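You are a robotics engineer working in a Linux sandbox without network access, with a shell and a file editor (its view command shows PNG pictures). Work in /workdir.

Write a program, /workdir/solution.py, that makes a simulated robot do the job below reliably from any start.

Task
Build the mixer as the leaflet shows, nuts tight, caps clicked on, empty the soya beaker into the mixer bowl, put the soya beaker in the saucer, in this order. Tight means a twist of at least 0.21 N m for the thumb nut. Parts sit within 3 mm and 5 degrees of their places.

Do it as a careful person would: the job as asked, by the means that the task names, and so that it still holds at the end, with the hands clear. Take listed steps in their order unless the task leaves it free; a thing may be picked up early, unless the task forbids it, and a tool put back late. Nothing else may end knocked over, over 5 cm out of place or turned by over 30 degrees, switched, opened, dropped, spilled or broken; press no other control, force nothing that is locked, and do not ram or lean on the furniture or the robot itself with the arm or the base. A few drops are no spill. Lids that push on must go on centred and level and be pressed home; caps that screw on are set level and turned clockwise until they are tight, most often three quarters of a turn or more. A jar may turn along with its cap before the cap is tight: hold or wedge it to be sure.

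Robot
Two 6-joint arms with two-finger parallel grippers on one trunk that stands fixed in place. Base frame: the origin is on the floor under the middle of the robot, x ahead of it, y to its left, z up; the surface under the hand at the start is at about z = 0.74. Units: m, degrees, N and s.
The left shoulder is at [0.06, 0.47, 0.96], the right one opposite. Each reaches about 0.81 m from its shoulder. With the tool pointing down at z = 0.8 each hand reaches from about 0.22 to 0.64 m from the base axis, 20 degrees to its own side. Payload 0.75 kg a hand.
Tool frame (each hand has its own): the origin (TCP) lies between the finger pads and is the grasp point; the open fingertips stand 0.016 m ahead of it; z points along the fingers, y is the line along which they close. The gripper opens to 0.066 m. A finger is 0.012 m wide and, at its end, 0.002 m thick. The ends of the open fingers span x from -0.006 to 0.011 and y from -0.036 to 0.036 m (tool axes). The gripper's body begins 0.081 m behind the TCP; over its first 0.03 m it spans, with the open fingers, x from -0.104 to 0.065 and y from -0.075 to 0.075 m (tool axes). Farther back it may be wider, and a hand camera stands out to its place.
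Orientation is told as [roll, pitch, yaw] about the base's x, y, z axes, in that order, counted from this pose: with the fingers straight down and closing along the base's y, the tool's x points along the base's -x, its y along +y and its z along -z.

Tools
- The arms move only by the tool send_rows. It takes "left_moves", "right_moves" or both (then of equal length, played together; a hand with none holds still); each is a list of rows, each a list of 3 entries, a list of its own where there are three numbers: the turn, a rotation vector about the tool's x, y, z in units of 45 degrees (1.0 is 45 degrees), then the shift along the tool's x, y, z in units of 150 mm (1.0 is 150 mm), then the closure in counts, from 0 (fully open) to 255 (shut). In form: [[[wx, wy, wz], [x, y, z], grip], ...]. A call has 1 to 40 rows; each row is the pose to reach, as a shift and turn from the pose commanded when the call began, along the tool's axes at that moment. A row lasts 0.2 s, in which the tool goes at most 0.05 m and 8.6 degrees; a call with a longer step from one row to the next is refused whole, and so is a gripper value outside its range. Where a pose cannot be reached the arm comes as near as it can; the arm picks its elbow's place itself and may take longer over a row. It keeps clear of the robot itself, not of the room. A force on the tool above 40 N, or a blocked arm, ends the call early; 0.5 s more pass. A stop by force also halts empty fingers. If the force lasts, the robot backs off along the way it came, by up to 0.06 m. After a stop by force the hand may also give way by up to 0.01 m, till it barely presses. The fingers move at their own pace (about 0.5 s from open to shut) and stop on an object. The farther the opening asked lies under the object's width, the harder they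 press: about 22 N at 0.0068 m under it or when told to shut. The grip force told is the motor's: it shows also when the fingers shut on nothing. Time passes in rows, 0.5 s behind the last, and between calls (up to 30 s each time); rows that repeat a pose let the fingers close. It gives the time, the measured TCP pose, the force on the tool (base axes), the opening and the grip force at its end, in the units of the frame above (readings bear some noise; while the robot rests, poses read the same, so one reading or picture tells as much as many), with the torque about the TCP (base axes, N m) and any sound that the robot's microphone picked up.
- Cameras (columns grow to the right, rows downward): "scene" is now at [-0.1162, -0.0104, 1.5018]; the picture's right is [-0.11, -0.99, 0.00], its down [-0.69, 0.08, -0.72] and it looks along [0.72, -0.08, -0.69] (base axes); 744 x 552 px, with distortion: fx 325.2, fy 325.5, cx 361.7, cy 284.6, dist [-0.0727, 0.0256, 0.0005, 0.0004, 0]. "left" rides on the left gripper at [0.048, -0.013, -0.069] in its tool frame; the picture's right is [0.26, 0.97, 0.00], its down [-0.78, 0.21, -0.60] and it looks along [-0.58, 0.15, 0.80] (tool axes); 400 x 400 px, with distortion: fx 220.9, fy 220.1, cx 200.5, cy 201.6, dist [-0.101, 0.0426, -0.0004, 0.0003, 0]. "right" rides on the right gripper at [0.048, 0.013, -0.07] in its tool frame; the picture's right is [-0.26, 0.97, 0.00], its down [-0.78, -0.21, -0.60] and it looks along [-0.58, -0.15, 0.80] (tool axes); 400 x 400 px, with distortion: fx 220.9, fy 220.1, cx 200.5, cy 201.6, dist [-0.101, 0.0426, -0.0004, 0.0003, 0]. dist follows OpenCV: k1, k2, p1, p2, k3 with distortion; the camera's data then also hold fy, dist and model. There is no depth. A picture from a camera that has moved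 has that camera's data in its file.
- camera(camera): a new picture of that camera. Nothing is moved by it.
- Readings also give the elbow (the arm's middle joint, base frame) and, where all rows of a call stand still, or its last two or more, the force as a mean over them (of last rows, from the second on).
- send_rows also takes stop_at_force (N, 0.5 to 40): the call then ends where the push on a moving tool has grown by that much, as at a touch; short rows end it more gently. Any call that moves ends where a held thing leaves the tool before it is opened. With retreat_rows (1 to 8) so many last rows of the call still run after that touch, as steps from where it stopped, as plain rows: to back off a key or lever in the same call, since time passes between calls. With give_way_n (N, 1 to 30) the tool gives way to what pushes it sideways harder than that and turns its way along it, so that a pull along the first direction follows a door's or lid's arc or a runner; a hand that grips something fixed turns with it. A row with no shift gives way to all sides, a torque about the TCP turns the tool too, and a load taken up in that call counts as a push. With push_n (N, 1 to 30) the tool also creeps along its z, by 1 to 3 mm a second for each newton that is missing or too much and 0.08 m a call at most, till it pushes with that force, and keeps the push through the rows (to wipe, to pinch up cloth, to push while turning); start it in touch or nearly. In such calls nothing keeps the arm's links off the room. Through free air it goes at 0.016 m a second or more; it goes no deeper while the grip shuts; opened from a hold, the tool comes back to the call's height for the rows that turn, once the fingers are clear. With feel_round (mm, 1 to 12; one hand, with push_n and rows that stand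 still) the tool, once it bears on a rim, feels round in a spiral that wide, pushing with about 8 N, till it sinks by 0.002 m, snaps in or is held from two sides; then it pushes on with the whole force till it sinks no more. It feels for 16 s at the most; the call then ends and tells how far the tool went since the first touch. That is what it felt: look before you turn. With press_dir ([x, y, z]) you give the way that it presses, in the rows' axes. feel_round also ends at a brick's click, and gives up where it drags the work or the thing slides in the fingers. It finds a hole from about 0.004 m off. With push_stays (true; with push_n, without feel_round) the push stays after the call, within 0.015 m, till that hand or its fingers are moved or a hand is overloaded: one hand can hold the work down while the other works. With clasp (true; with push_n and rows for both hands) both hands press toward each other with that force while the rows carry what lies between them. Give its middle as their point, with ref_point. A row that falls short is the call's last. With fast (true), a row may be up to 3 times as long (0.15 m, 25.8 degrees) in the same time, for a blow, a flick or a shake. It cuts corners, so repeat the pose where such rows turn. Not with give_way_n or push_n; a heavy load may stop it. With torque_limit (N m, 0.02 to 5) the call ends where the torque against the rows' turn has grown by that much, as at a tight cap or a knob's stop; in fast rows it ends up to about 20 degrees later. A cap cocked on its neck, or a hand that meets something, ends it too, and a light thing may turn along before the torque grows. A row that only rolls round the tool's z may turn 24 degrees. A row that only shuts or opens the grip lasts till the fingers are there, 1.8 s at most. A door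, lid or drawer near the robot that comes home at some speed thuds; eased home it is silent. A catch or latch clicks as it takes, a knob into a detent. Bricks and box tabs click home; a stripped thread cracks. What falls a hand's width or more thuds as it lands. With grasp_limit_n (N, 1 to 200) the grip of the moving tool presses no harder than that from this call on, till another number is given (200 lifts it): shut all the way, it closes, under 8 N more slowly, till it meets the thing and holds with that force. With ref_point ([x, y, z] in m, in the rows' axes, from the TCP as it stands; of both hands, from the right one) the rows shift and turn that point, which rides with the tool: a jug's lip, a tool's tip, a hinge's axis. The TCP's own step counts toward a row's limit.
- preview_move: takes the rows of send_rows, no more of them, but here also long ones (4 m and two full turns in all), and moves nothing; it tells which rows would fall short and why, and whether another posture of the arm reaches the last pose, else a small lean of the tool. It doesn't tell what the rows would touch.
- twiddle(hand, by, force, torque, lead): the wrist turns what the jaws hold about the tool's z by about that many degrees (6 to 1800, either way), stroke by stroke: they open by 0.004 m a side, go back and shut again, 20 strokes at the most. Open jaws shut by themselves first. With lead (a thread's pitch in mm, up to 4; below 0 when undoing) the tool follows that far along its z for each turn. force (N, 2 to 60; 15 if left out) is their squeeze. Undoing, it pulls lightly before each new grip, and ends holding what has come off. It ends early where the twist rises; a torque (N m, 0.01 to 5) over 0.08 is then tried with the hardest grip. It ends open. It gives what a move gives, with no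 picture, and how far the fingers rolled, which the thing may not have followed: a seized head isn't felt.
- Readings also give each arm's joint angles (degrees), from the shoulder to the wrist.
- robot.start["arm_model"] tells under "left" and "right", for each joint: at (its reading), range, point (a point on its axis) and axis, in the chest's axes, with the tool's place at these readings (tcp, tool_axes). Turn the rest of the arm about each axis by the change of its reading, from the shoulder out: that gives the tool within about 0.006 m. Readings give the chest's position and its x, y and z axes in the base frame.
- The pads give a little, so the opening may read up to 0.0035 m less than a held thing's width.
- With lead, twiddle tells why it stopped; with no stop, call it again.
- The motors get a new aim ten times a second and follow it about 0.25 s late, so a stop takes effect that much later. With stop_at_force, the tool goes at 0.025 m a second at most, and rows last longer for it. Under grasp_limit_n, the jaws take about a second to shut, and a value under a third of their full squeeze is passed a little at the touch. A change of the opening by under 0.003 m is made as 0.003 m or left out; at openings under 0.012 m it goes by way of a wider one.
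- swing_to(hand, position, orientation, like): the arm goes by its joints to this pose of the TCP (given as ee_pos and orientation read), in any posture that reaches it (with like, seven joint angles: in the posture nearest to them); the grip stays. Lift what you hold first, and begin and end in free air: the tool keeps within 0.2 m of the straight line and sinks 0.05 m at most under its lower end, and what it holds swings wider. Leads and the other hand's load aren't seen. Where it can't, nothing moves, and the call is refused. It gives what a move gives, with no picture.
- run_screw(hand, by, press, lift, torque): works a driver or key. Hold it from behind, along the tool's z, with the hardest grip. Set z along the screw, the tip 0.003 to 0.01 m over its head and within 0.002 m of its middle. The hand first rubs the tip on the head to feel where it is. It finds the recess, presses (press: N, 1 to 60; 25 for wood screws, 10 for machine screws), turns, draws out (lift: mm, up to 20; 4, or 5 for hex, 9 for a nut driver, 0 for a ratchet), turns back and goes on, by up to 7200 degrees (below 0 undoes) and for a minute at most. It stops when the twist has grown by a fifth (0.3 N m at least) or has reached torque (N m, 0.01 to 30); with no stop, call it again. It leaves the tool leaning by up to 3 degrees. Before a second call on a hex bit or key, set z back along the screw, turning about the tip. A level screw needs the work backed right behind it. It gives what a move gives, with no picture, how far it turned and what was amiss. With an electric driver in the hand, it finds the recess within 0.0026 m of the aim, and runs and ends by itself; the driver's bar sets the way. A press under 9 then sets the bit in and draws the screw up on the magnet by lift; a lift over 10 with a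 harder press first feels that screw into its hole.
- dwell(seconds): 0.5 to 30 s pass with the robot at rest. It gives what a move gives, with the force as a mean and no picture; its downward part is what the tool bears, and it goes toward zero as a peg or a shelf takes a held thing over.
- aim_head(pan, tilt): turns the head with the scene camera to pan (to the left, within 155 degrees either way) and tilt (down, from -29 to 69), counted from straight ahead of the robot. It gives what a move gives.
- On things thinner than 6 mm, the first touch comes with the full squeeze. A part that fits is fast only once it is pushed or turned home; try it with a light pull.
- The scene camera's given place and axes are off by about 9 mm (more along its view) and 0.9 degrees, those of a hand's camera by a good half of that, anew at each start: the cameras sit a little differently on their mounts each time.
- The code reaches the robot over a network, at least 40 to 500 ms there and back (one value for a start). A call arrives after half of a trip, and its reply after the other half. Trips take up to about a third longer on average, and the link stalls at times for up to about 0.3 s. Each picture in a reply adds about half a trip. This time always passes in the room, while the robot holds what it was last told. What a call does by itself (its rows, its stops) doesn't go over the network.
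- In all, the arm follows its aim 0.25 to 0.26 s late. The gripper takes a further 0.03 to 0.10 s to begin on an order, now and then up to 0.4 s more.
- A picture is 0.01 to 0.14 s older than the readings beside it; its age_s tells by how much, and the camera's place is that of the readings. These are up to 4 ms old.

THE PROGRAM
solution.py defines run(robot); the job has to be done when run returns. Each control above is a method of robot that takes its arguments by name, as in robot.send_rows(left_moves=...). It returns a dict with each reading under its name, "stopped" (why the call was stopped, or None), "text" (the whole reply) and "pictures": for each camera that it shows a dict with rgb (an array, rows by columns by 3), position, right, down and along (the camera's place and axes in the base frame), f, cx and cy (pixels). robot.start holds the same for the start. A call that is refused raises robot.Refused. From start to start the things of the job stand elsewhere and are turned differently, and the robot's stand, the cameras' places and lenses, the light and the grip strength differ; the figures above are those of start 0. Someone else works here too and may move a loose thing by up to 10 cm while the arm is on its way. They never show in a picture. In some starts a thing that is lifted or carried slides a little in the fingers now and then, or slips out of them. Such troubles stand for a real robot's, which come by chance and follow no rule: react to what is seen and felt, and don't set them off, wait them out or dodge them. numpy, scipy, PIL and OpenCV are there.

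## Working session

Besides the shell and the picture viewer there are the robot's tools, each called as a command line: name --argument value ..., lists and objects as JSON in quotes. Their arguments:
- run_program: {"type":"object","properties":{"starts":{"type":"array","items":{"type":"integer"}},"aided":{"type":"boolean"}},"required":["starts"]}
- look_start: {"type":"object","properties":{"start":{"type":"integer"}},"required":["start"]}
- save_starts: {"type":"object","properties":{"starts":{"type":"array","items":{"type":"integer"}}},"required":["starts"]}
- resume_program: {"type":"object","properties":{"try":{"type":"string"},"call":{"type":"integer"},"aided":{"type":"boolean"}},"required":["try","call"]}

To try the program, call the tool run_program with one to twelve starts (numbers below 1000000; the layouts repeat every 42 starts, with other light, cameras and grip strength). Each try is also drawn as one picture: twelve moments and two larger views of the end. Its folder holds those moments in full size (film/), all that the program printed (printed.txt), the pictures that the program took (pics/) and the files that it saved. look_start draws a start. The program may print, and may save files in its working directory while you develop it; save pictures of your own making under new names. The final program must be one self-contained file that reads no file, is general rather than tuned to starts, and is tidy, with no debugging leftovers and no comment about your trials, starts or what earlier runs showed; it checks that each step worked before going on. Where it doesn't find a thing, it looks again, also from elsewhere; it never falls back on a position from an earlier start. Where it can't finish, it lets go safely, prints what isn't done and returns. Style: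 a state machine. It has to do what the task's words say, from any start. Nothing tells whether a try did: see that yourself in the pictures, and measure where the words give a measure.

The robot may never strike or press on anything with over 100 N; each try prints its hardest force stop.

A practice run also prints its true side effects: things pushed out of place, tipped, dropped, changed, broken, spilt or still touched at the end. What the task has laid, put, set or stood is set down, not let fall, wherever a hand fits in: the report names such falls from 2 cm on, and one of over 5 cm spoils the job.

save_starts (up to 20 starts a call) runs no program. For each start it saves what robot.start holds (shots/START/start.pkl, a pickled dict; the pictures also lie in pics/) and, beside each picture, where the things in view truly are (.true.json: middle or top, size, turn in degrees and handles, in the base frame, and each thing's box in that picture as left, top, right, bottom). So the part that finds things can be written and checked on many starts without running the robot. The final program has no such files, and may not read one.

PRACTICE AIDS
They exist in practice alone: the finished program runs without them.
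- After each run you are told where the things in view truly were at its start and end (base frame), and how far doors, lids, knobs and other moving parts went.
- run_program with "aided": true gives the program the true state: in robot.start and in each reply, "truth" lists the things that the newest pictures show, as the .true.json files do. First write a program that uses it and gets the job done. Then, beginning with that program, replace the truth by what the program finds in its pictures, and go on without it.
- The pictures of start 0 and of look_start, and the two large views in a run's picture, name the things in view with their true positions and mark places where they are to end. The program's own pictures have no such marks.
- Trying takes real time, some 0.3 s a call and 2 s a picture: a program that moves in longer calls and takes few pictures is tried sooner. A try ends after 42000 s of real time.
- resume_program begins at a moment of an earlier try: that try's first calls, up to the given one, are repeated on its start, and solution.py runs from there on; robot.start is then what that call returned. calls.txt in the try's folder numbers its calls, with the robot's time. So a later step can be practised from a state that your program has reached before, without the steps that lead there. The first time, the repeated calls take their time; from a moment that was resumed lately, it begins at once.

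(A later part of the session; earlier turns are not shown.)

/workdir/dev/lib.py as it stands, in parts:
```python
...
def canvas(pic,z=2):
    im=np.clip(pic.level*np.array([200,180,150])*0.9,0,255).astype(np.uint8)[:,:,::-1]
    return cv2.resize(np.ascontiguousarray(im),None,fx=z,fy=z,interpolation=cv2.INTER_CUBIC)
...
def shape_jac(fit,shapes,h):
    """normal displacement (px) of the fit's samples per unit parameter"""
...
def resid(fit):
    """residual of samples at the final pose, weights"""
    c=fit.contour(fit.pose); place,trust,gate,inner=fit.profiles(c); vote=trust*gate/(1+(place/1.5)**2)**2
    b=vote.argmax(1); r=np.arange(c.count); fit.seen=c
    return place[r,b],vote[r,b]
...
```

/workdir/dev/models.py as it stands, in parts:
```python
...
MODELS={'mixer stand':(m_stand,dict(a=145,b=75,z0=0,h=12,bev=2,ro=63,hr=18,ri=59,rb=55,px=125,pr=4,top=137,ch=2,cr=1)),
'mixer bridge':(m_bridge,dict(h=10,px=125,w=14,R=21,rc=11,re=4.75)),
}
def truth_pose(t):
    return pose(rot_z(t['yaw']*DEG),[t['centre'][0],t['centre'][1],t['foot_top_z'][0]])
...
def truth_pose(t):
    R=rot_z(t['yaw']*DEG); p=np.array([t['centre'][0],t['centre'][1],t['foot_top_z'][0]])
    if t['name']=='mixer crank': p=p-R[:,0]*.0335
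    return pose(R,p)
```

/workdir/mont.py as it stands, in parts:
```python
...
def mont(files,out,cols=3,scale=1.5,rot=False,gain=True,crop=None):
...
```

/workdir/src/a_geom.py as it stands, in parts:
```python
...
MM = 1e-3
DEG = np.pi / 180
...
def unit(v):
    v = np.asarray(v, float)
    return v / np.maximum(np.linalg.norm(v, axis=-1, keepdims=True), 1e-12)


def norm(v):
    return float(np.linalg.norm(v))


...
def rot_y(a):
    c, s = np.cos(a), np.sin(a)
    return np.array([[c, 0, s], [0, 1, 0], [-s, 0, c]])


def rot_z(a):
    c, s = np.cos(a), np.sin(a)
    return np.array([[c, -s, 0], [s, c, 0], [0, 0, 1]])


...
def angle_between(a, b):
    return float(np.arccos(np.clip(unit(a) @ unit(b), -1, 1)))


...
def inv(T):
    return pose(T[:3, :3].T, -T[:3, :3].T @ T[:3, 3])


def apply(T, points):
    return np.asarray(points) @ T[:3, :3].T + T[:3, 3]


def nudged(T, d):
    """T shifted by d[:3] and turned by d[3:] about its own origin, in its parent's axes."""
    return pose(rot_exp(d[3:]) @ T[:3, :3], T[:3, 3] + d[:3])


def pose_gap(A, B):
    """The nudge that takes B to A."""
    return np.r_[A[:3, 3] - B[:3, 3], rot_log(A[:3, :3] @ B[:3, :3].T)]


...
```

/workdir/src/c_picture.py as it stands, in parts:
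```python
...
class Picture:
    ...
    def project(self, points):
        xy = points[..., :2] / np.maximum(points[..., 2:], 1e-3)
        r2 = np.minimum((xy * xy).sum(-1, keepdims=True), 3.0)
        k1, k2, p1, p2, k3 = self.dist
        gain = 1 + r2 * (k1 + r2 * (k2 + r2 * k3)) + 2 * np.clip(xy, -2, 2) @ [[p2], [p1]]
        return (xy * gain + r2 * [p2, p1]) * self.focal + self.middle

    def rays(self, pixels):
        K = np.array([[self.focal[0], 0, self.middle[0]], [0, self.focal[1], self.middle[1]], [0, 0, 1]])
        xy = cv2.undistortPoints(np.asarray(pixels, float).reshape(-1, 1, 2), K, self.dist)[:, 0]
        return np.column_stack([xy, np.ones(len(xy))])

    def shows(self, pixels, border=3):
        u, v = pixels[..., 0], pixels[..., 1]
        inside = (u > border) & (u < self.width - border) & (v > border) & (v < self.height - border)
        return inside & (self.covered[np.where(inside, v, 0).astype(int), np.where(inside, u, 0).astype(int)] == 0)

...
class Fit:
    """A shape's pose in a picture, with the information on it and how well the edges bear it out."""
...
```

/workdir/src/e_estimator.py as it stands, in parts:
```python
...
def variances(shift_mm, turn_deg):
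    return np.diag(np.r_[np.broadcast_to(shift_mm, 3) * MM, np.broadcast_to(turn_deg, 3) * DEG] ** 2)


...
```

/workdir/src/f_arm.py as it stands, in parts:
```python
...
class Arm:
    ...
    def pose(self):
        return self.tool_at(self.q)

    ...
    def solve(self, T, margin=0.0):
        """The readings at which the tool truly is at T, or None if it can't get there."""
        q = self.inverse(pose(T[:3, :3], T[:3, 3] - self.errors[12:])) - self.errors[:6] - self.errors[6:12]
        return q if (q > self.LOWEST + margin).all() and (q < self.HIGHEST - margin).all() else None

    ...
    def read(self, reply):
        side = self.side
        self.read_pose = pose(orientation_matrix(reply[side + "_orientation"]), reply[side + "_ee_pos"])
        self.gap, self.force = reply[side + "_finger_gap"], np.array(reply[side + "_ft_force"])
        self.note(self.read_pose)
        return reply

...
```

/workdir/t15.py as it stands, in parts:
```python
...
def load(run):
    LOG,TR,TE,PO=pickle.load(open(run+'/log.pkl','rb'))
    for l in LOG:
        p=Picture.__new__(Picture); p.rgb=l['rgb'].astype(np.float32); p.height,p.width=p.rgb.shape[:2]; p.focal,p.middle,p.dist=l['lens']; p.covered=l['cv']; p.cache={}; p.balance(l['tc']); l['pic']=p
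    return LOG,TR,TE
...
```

View /workdir/v/a.png

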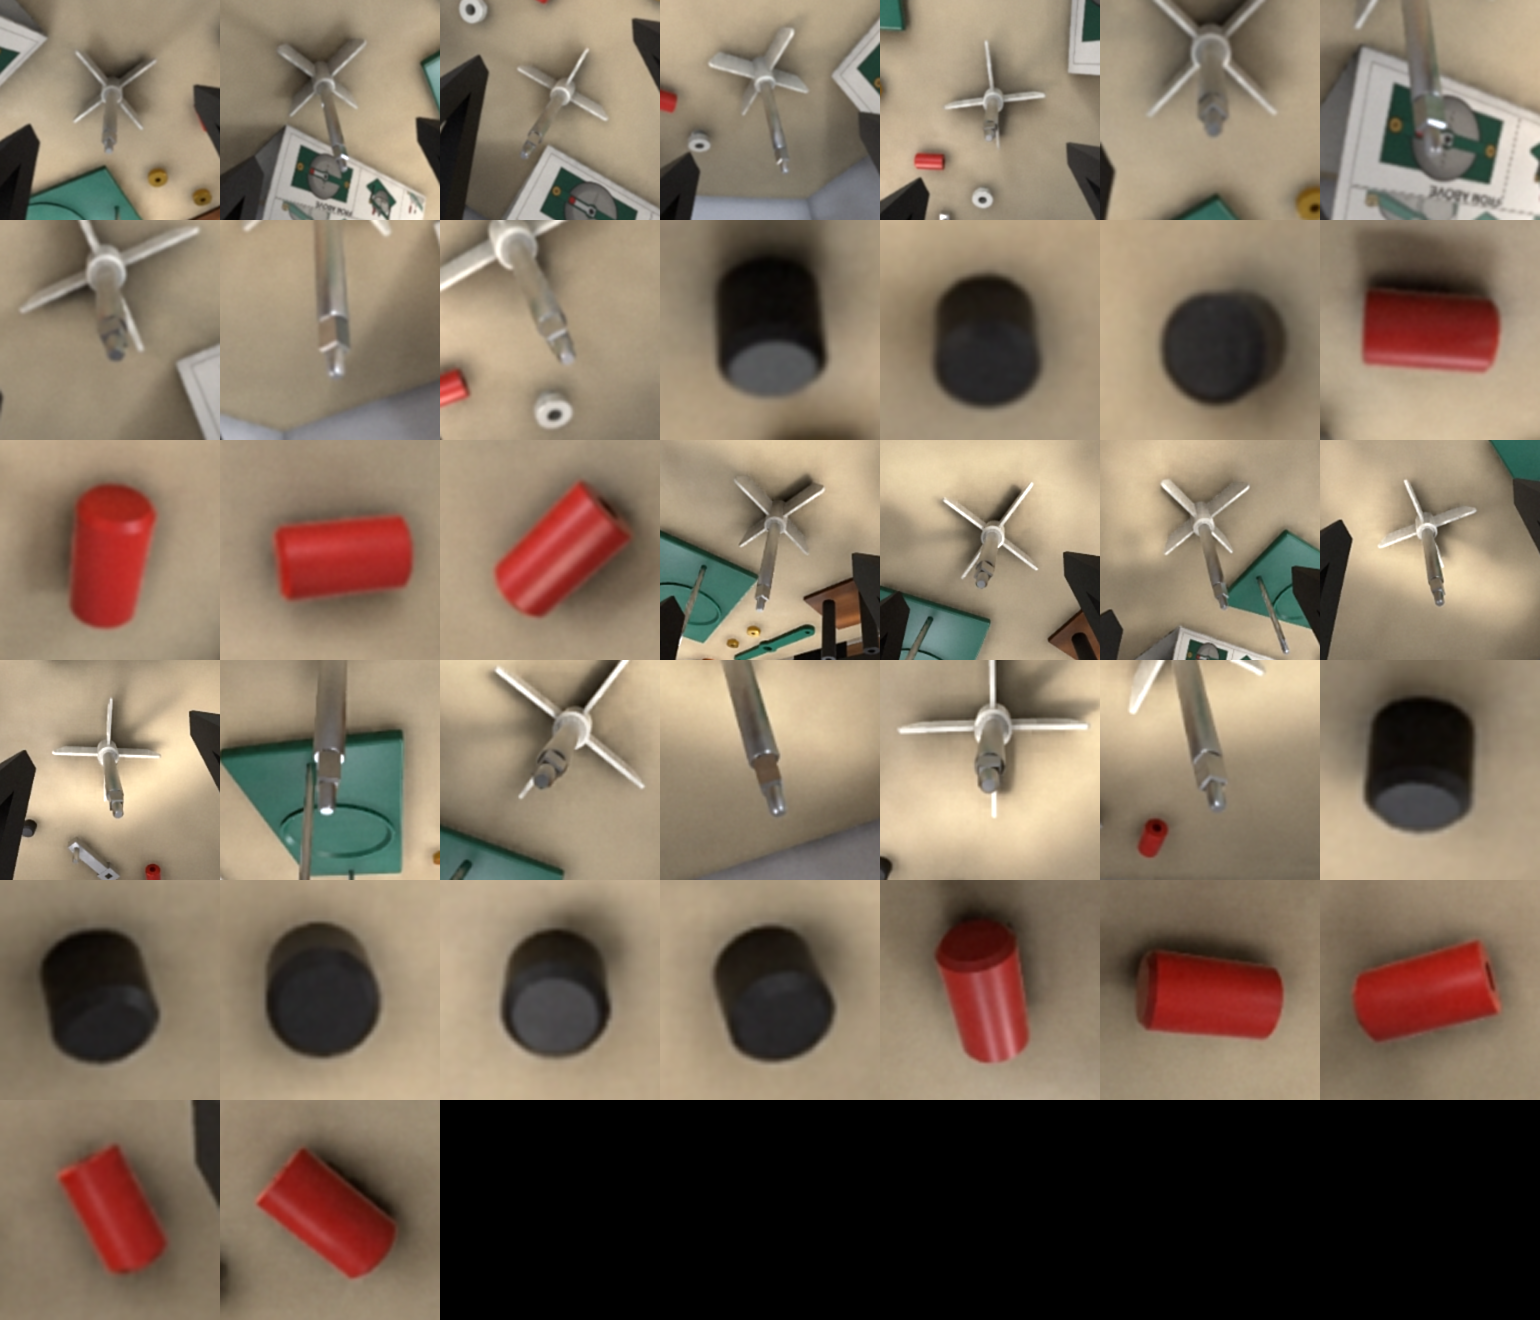

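```bash
cd /workdir && cat > t16.py <<'E'
exec(open('t15.py').read().split("if __name__")[0])
DATA={r:load('runs/'+r) for r in('018_start8','018_start17')}
def poses(t):
    T=truth_pose(t)
    if t['name']=='crank cap':
        out=[]
        for a in(0,np.pi/2,np.pi,-np.pi/2):
            R=rot_z(t['yaw']*DEG+a)@rot_y(np.pi/2); out.append(pose(R,np.array(t['centre'])-R[:,2]*.019))
        return out
    return [T]
def views(nm,tags=None,far=.3):
    V=[]
    S=MODELS[nm][0](MODELS[nm][1])
    for run,(LOG,TR,TE) in DATA.items():
        for t,t0 in zip([t for t in TE if t['name']==nm],[t for t in TR if t['name']==nm]):
            if norm(np.array(t['centre'])-t0['centre'])>.002: continue
            others=[(MODELS[o['name']][0](MODELS[o['name']][1]),poses(o)[0]) for o in TE if o is not t and o['name'] in('mixer stand','long sleeve','mixer paddle','soya beaker','mixer bowl')]
            best=None
            for T0 in poses(t):
                W=[]
                for l in LOG:
                    if tags and l['tag'] not in tags: continue
                    T=inv(l['cam2'])@T0; c=apply(T,S.centre)
                    if c[2]<.03 or norm(c)>far or not l['pic'].shows(l['pic'].project(c)[None],20)[0]: continue
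                    A=np.kron(np.eye(2),l['cam2'][:3,:3].T); sp=A@variances([2,2,1],[.3,.3,1])@A.T
                    bl=[(s,inv(l['cam2'])@To,.8*MM) for s,To in others]
                    f=Fit(l['pic'],S,T,sp,bl)
                    if f.length>40: W.append(dict(pic=l['pic'],prior=T,sp=sp,T=f.pose,bl=bl,sup=f.support,lik=f.likeness,tag=l['tag'],dist=norm(c)))
                sc=np.mean([w['sup'] for w in W]) if W else 0
                if best is None or sc>best[0]: best=sc,W
            V+=best[1]
    return V
def bundle(nm,free,V,its=6):
    fn,p=MODELS[nm]; free=free.split()
    for it in range(its):
        S=fn(p); PS=[fn({**p,n:p[n]+.2}) for n in free]; n=len(free); H=np.eye(n)*3; g=np.zeros(n); keep=[]
        for v in V:
            f=Fit(v['pic'],S,v['T'],np.eye(6)*1e-13,v['bl'])
            if not f.length: keep.append(None); continue
            r,w=resid(f); v['sup']=f.support; v['lik']=f.likeness; v['fit']=f; w=w*.3
            J=np.c_[shape_jac(f,PS,.2),f.seen.jacobian]; h=(J.T*w)@J; b=J.T@(w*r); K=np.linalg.inv(v['sp']); h[n:,n:]+=K; b[n:]-=K@pose_gap(v['T'],v['prior'])
            Hi=np.linalg.inv(h[n:,n:]); H+=h[:n,:n]-h[:n,n:]@Hi@h[n:,:n]; g+=b[:n]-h[:n,n:]@Hi@b[n:]; keep.append((Hi,h[n:,:n],b[n:]))
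        d=np.clip(1.3*np.linalg.solve(H,g),-1.5,1.5)
        for i,k in enumerate(free): p[k]=round(float(p[k]+d[i]),2)
        for v,k in zip(V,keep):
            if k: v['T']=nudged(v['T'],k[0]@(k[2]-k[1]@d))
    print(nm,len(V),p,'\n   sd',dict(zip(free,np.round(np.sqrt(np.diag(np.linalg.inv(H))),2).tolist())),'sup',np.percentile([v['sup'] for v in V],[0,20,50,80]),'lik',np.percentile([v['lik'] for v in V],[0,20,50,80]))
def crops(V,n,size=260):
    ims=[]
    for v in V[:n]:
        c=v['fit'].seen; lo,hi=c.pixels.min(0),c.pixels.max(0); m=(lo+hi)/2; r=(hi-lo).max()/2+8; z=size/(2*r)
        im=cv2.warpAffine(canvas(v['pic'],1),np.array([[z,0,-z*(m[0]-r)],[0,z,-z*(m[1]-r)]]),(size,size),flags=cv2.INTER_CUBIC)
        for u in np.round((c.pixels-m+r)*z).astype(int): im[u[1],u[0]]=(255,0,255)
        ims.append(im)
    return ims
if __name__=='__main__':
    ims=[]
    for nm,free,far in(('shaft bush','rs hs r h rb',.17),('thumb nut','r h rb bev',.2),('shaft cap','r h ch cr',.17),('crank cap','r h ch cr rb',.17),('long sleeve','r h rb',.3),('mixer crank','b h L w ha pr px top s ch cr',.17)):
        if nm=='mixer crank': MODELS[nm][1].update(ha=7,pr=3.3,ch=2)
        V=views(nm,far=far); bundle(nm,free,V); ims+=crops(sorted(V,key=lambda v:v['dist']),3)
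    mont(ims,'v/a.png',cols=6,scale=1,gain=False)
E
time python t16.py
```

```text
shaft bush 14 {'rs': 9.74, 'hs': 10.85, 'bs': 1, 'r': 14.99, 'h': 21.03, 'bev': 0.7, 'rb': 6.42} 
   sd {'rs': 0.26, 'hs': 0.35, 'r': 0.07, 'h': 0.31, 'rb': 0.06} sup [0.82  0.91  0.949 0.983] lik [0.233 0.413 0.466 0.544]
thumb nut 5 {'r': 13.62, 'h': 12.34, 'bev': 1.53, 'rb': 4.08} 
   sd {'r': 0.13, 'h': 0.39, 'rb': 0.18, 'bev': 0.43} sup [0.885 0.892 0.924 0.935] lik [0.739 0.853 0.883 0.89 ]
shaft cap 11 {'r': 8.94, 'h': 16.23, 'ch': 2.34, 'cr': 2.19, 'rb': 3.5} 
   sd {'r': 0.07, 'h': 0.36, 'ch': 0.31, 'cr': 0.41} sup [1. 1. 1. 1.] lik [0.668 0.73  0.895 0.924]
crank cap 9 {'r': 10.58, 'h': 38.04, 'ch': 1.91, 'cr': 1.54, 'rb': 3.29} 
   sd {'r': 0.06, 'h': 0.22, 'ch': 0.36, 'cr': 0.34, 'rb': 0.55} sup [0.935 0.96  0.974 0.991] lik [0.525 0.668 0.822 0.901]
long sleeve 33 {'r': 9.76, 'h': 95.64, 'bev': 0.3, 'rb': 4.39} 
   sd {'r': 0.04, 'h': 0.23, 'rb': 0.1} sup [0.889 0.961 0.988 0.997] lik [0.1   0.487 0.587 0.674]
mixer crank 12 {'b': 12.16, 'h': 11.84, 'L': 79.16, 'w': 7.78, 'ha': 11.71, 'bev': 1, 'pr': 3.7, 'px': 70.1, 'top': 34.1, 'ch': 2.57, 'cr': 0.88, 's': 4.6} 
   sd {'b': 0.07, 'h': 0.24, 'L': 0.27, 'w': 0.06, 'ha': 0.24, 'pr': 0.16, 'px': 0.27, 'top': 0.43, 's': 0.1, 'ch': 0.52, 'cr': 0.39} sup [0.519 0.765 0.818 0.875] lik [0.298 0.397 0.444 0.461]
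real	0m16.781s
user	0m14.886s
sys	0m1.367s
```

View /workdir/v/a.png

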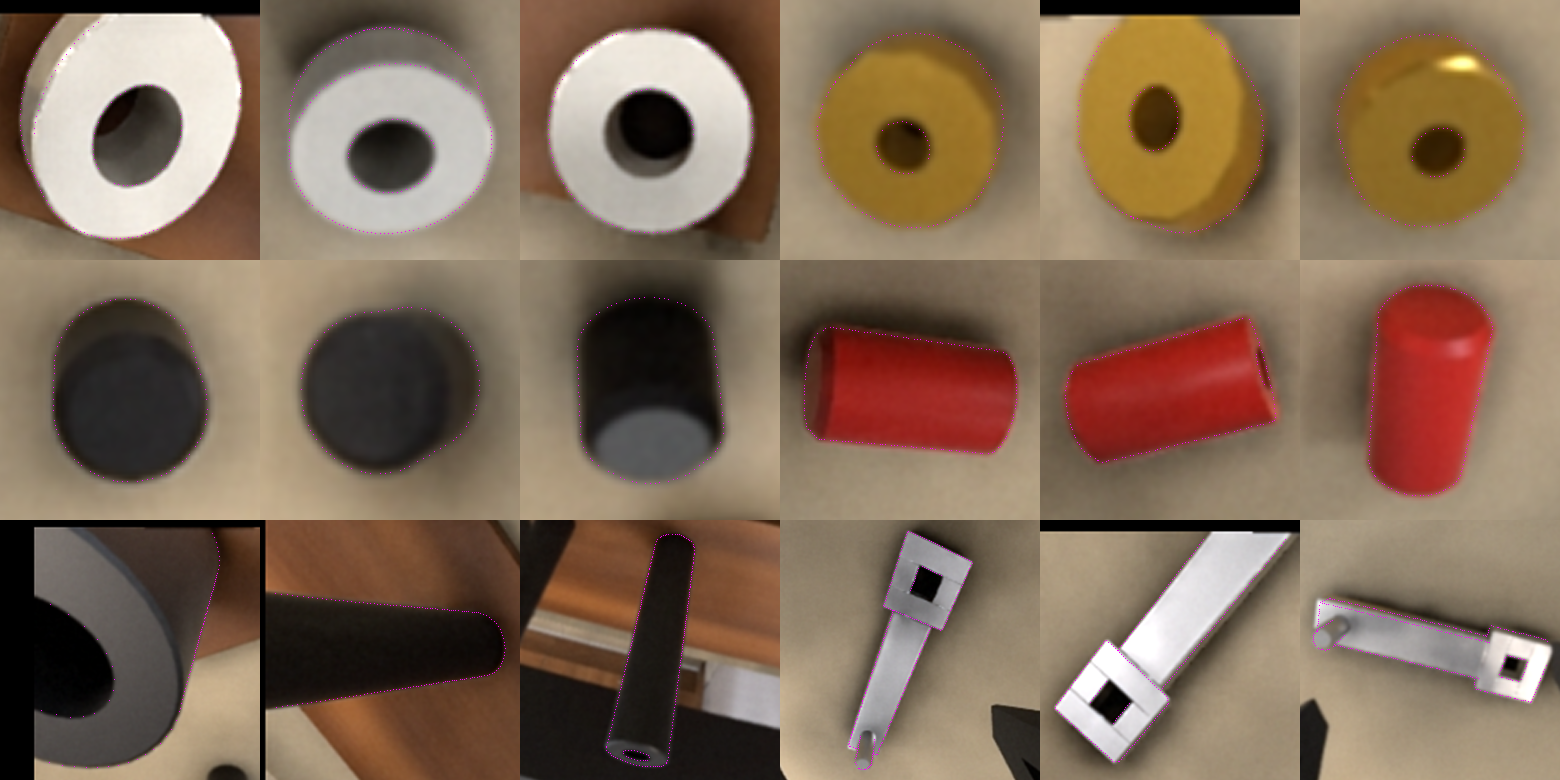

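```bash
cd /workdir && cat > t17.py <<'E'
exec(open('t16.py').read().split("if __name__")[0])
ims=[]
for nm,free,far,tags in(('mixer paddle','t rh hh hc z0 z1 x0 x1 rs zs s zq pr top ch cr',.3,('mixer paddle','mixer paddle top')),('mixer bowl','r0 r1 r2 r h pr zf top rf',.35,None),('soya beaker','r0 r h',.3,None),('saucer','w r h w0',.3,None),('peg board','a b h z0',.3,None),('mixer bridge','w R rc re px h',.3,None)):
    V=views(nm,tags,far=far); bundle(nm,free,V); V=[v for v in V if v['tag'].startswith(nm) or nm=='peg board']; ims+=crops(V[::max(1,len(V)//4)],4 if nm in('mixer paddle','mixer bowl') else 2,340)
mont(ims,'v/a.png',cols=4,scale=1,gain=False)
E
time python t17.py
```

```text
Traceback (most recent call last):
  File "/workdir/t17.py", line 1, in <module>
    exec(open('t16.py').read().split("if __name__")[0])
    ~~~~^^^^^^^^^^^^^^^^^^^^^^^^^^^^^^^^^^^^^^^^^^^^^^^
  File "<string>", line 1
    exec(open('t15.py').read().split("
                                     ^
SyntaxError: unterminated string literal (detected at line 1)

real	0m0.084s
user	0m0.034s
sys	0m0.014s
```

View /workdir/v/a.png

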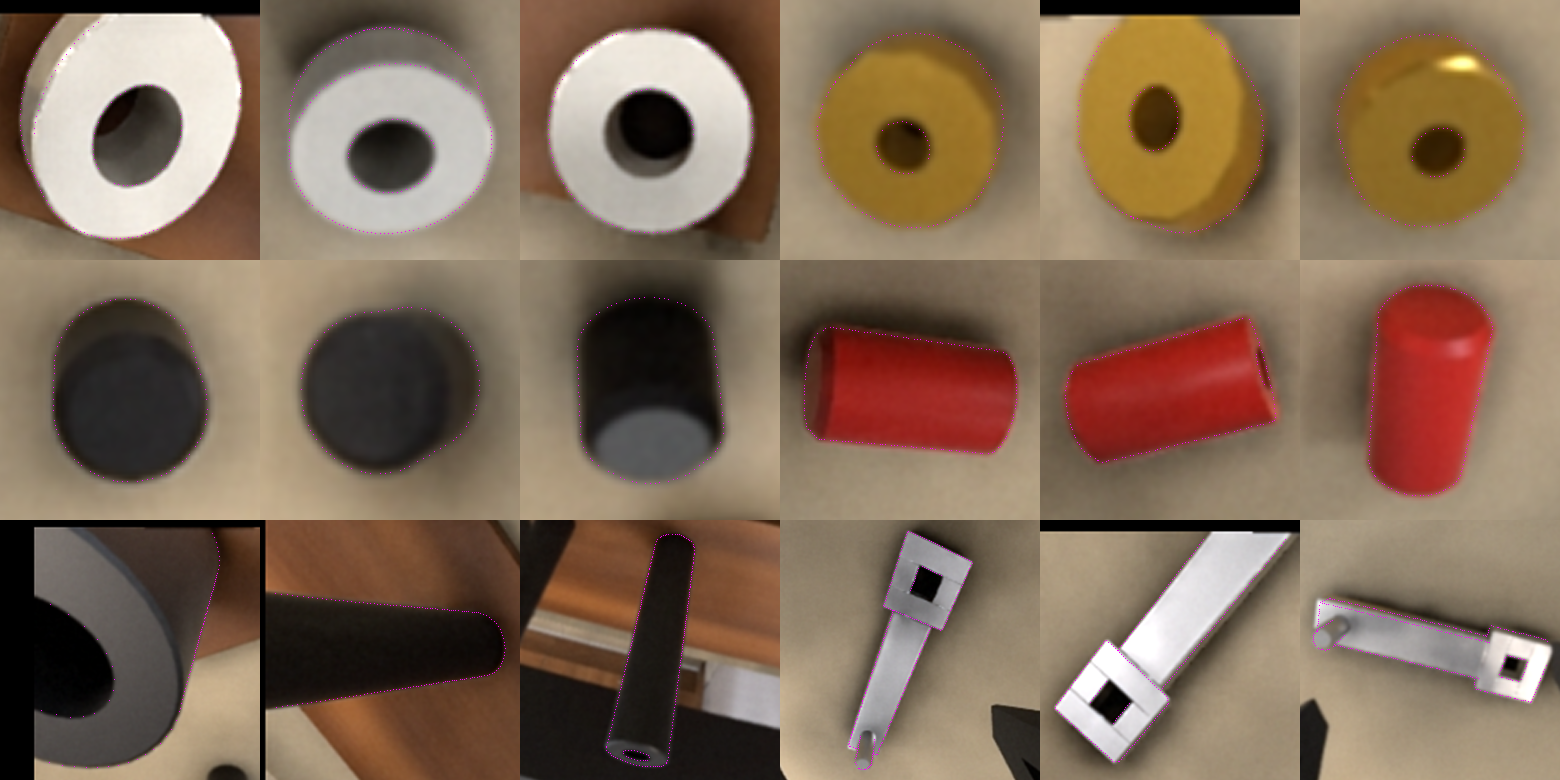

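```bash
cd /workdir && python - <<'E'
s=open('t15.py').read().split("if __name__")[0]+open('t16.py').read().split("\n",1)[1].split("if __name__")[0]
open('dev/bundle.py','w').write(s)
t=open('t17.py').read().split("\n",1)[1]
open('t17.py','w').write("exec(open('dev/bundle.py').read())\n"+t)
E
time python t17.py
```

```text
mixer paddle 20 {'t': 1.43, 'rh': 11.09, 'hh': 31.08, 'hc': 0.92, 'z0': 1.41, 'z1': 23.83, 'x0': 49.1, 'x1': 56.88, 'rs': 5.99, 'zs': 106.44, 's': 4.14, 'zq': 122.37, 'pr': 3.26, 'top': 133.69, 'ch': 2.08, 'cr': 0.89} 
   sd {'t': 0.08, 'rh': 0.14, 'hh': 0.5, 'hc': 0.5, 'z0': 0.44, 'z1': 0.37, 'x0': 0.5, 'x1': 0.3, 'rs': 0.11, 'zs': 0.53, 's': 0.12, 'zq': 0.34, 'pr': 0.17, 'top': 0.43, 'ch': 0.51, 'cr': 0.4} sup [0.764 0.807 0.856 0.906] lik [0.191 0.232 0.28  0.321]
mixer bowl 12 {'r0': 53.93, 'r1': 65.35, 'r2': 76.98, 'r': 88.1, 'h': 72.68, 'pr': 3.45, 'zf': 2.57, 'top': 14.21, 'ch': 3, 'cr': 1, 'rf': 54.77} 
   sd {'r0': 0.47, 'r1': 0.49, 'r2': 0.4, 'r': 0.21, 'h': 0.29, 'pr': 0.38, 'zf': 0.45, 'top': 0.56, 'rf': 0.3} sup [0.531 0.589 0.618 0.682] lik [0.211 0.44  0.516 0.605]
soya beaker 16 {'r0': 23.7, 'r': 27.84, 'h': 85.17} 
   sd {'r0': 0.18, 'r': 0.08, 'h': 0.24} sup [0.778 0.888 0.936 0.957] lik [0.205 0.517 0.638 0.658]
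saucer 15 {'w': 47.35, 'r': 24.01, 'h': 11.41, 'w0': 44.74} 
   sd {'w': 0.12, 'r': 0.28, 'h': 0.33, 'w0': 0.26} sup [0.845 0.919 0.932 0.959] lik [0.491 0.571 0.687 0.744]
peg board 15 {'a': 105.25, 'b': 55.2, 'h': 7.74, 'z0': 1.08} 
   sd {'a': 0.27, 'b': 0.14, 'h': 0.37, 'z0': 0.44} sup [0.903 0.953 0.998 1.   ] lik [0.5   0.59  0.726 0.865]
mixer bridge 9 {'h': 9.81, 'px': 125.26, 'w': 13.96, 'R': 20.86, 'rc': 10.63, 're': 4.5} 
   sd {'w': 0.07, 'R': 0.13, 'rc': 0.13, 're': 0.18, 'px': 0.33, 'h': 0.32} sup [0.889 0.941 0.958 0.99 ] lik [0.506 0.646 0.732 0.801]
real	0m27.119s
user	0m24.591s
sys	0m1.656s
```

View /workdir/v/a.png

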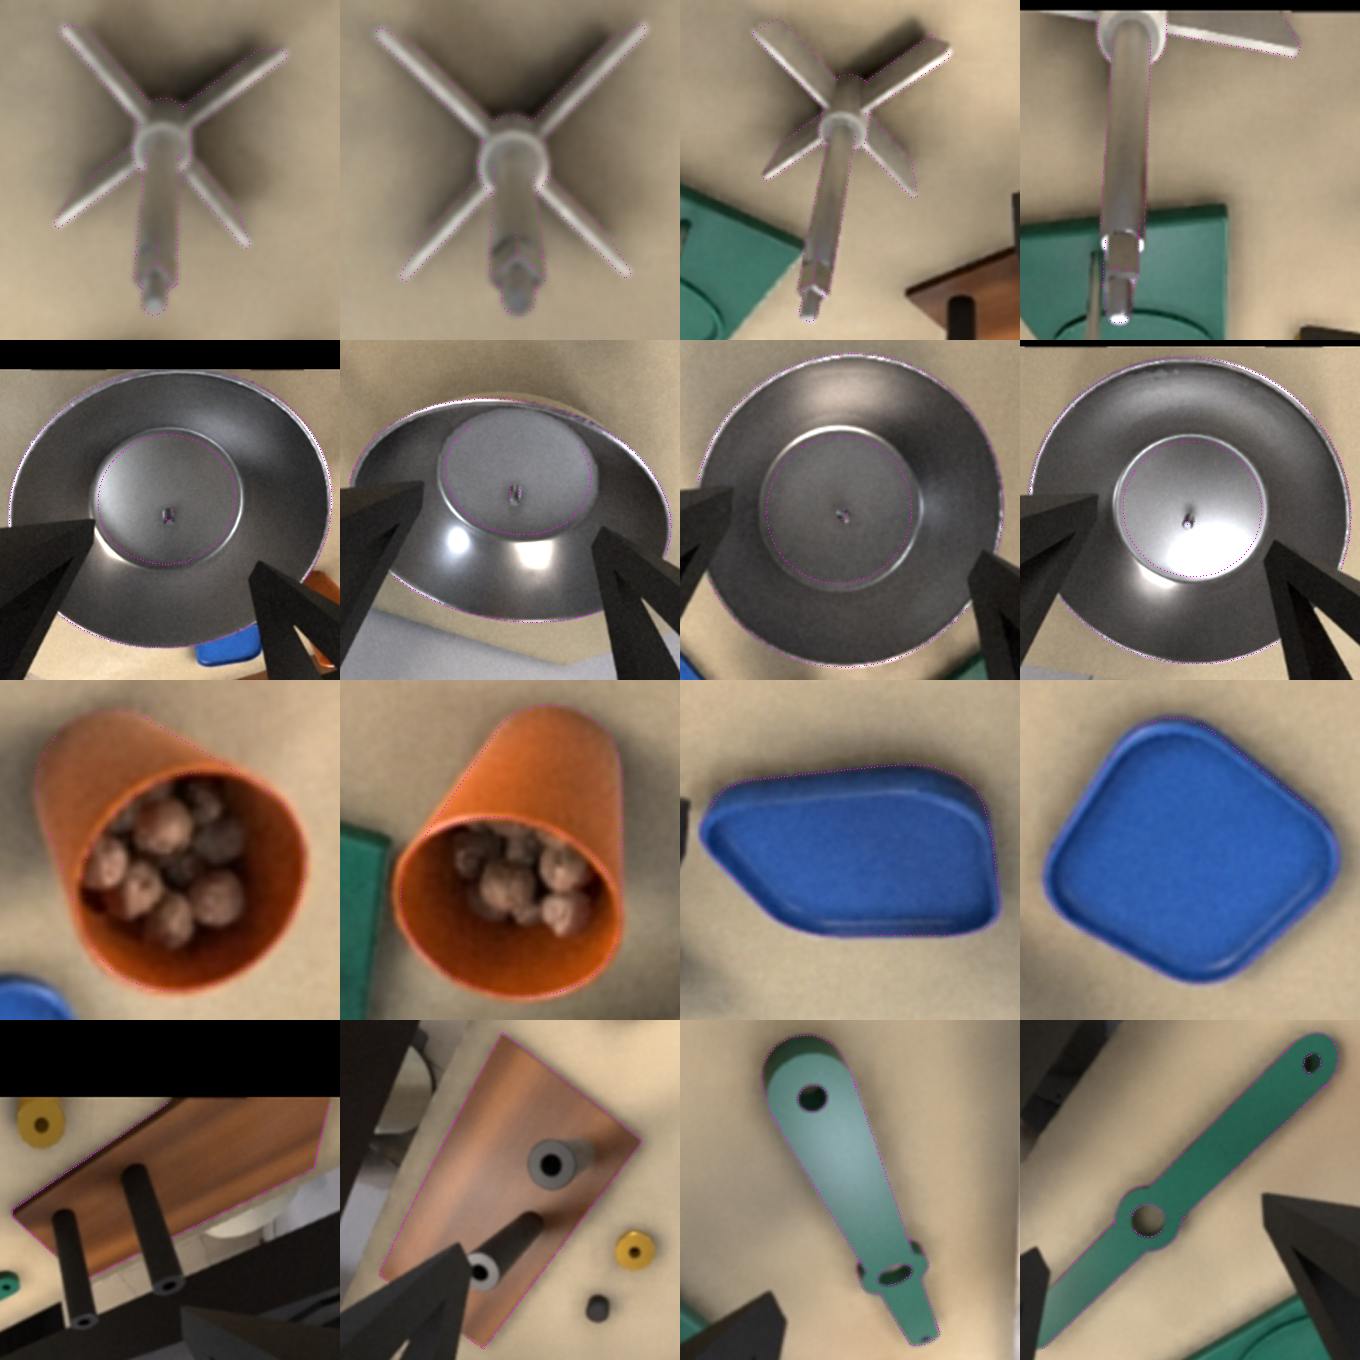

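```bash
cd /workdir
cat > t17.py <<'E'
exec(open('dev/bundle.py').read())
MODELS['mixer bowl'][1].update(rf=58,zf=3,r0=55,r1=66,r2=77,r=88,h=72.5,pr=3.4)
V=views('mixer bowl',None,far=.35); bundle('mixer bowl','r0 r1 r2 r h pr zf top rf',V)
ims=crops([v for v in V if v['tag']=='mixer bowl'][1::3],2,400)+crops([v for v in V if v['tag']!='mixer bowl'],2,400)
for run,(LOG,TR,TE) in DATA.items():
    L=sorted(LOG,key=lambda l:angle_between(l['cam2'][:3,2],np.array([.76,-.07,.8])-l['cam2'][:3,3]))
    ims+=[canvas(l['pic'],1) for l in L[:2]]
mont(ims,'v/a.png',cols=4,scale=.9,gain=False)
E
python t17.py; grep -h -o "leaflet middle[^;]*;" runs/*/*.txt | sort | uniq | head; ls runs/018_start8
```

```text
mixer bowl 12 {'r0': 54.69, 'r1': 65.94, 'r2': 76.02, 'r': 88.06, 'h': 72.95, 'pr': 3.55, 'zf': 2.93, 'top': 14.28, 'ch': 3, 'cr': 1, 'rf': 58.48} 
   sd {'r0': 0.49, 'r1': 0.46, 'r2': 0.43, 'r': 0.21, 'h': 0.3, 'pr': 0.39, 'zf': 0.53, 'top': 0.56, 'rf': 0.5} sup [0.648 0.797 0.849 0.869] lik [0.22  0.368 0.502 0.587]
calls.txt
film
film.png
log.pkl
pics
printed.txt
solution.py
```

View /workdir/v/a.png

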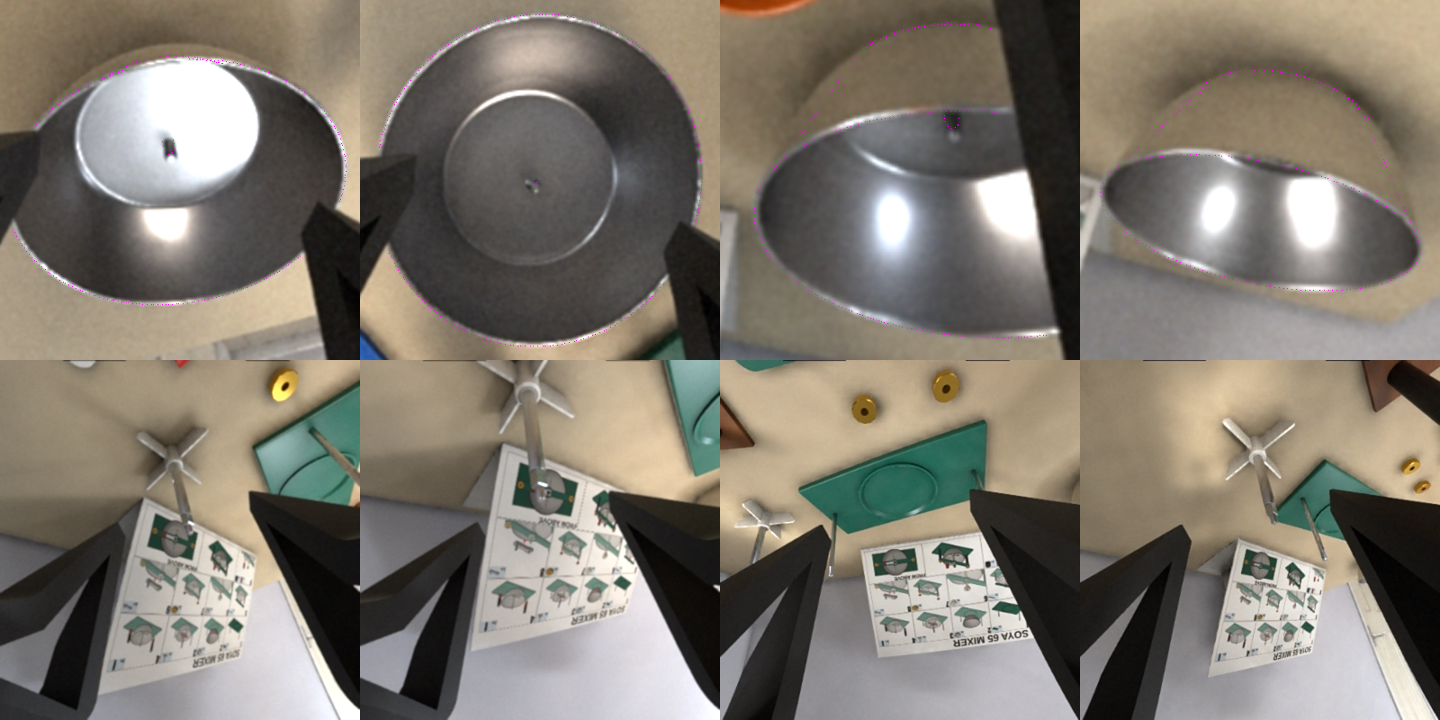

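View /workdir/shots/20/pics/000_scene.png

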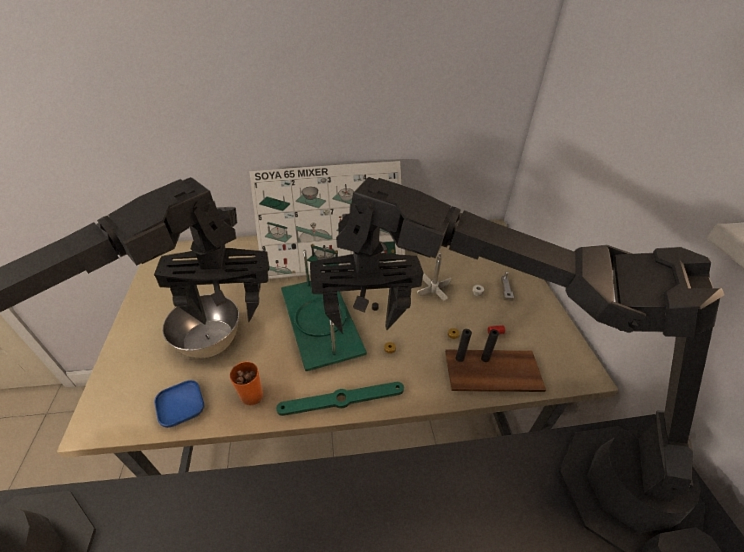

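```bash
cd /workdir && cat > t18.py <<'E'
exec(open('dev/bundle.py').read())
def onz(l,px,z):
    r=l['pic'].rays([px])[0]@l['cam2'][:3,:3].T; c=l['cam2'][:3,3]; return c+r*(z-c[2])/r[2]
P=[]
for run,(LOG,TR,TE) in DATA.items():
    P+=sorted(LOG,key=lambda l:angle_between(l['cam2'][:3,2],np.array([.76,-.07,.8])-l['cam2'][:3,3]))[:2]
f=lambda k,u,v:((u-360*k)/.9,(v-360)/.9)
def tri(obs):
    A=np.zeros((3,3));b=np.zeros(3)
    for l,px in obs:
        d=unit(l['pic'].rays([px])[0]@l['cam2'][:3,:3].T); M=np.eye(3)-np.outer(d,d); A+=M; b+=M@l['cam2'][:3,3]
    return np.linalg.solve(A,b)
print('8 front bottom right',onz(P[0],f(0,146,497),.74),onz(P[1],f(1,502,445),.74),'left',onz(P[0],f(0,256,552),.74),'back',onz(P[0],f(0,117,528),.74),onz(P[1],f(1,463,503),.74))
print('17 bottom',onz(P[2],f(2,862,548),.74),onz(P[3],f(3,1239,539),.74),onz(P[3],f(3,1328,566),.74),'back',onz(P[3],f(3,1198,568),.74))
print('17 top',tri([(P[2],f(2,877,657)),(P[3],f(3,1209,676))]),'8 top',tri([(P[0],f(0,99,693)),(P[1],f(1,471,650))]))
print([ (t['name'],t['centre']) for t in DATA['018_start17'][2] if t['name'] in('leaflet','mixer stand')])
E
python t18.py; grep -l leaflet shots/*/pics/*.true.json | head -3; python - <<'E'
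import json,glob
for f in sorted(glob.glob('/workdir/shots/*/pics/*.true.json')):
    for t in json.load(open(f))['things']:
        if t['name']=='leaflet': print(f[14:],t)
E
```

```text
8 front bottom right [ 0.669 -0.273  0.74 ] [ 0.676 -0.276  0.74 ] left [0.659 0.129 0.74 ] back [ 0.768 -0.268  0.74 ] [ 0.854 -0.278  0.74 ]
17 bottom [ 0.683 -0.193  0.74 ] [ 0.687 -0.185  0.74 ] [0.658 0.223 0.74 ] back [ 0.866 -0.184  0.74 ]
17 top [ 0.819 -0.194  1.007] 8 top [ 0.799 -0.282  1.003]
[('mixer stand', [0.477, -0.072, 0.808])]
```

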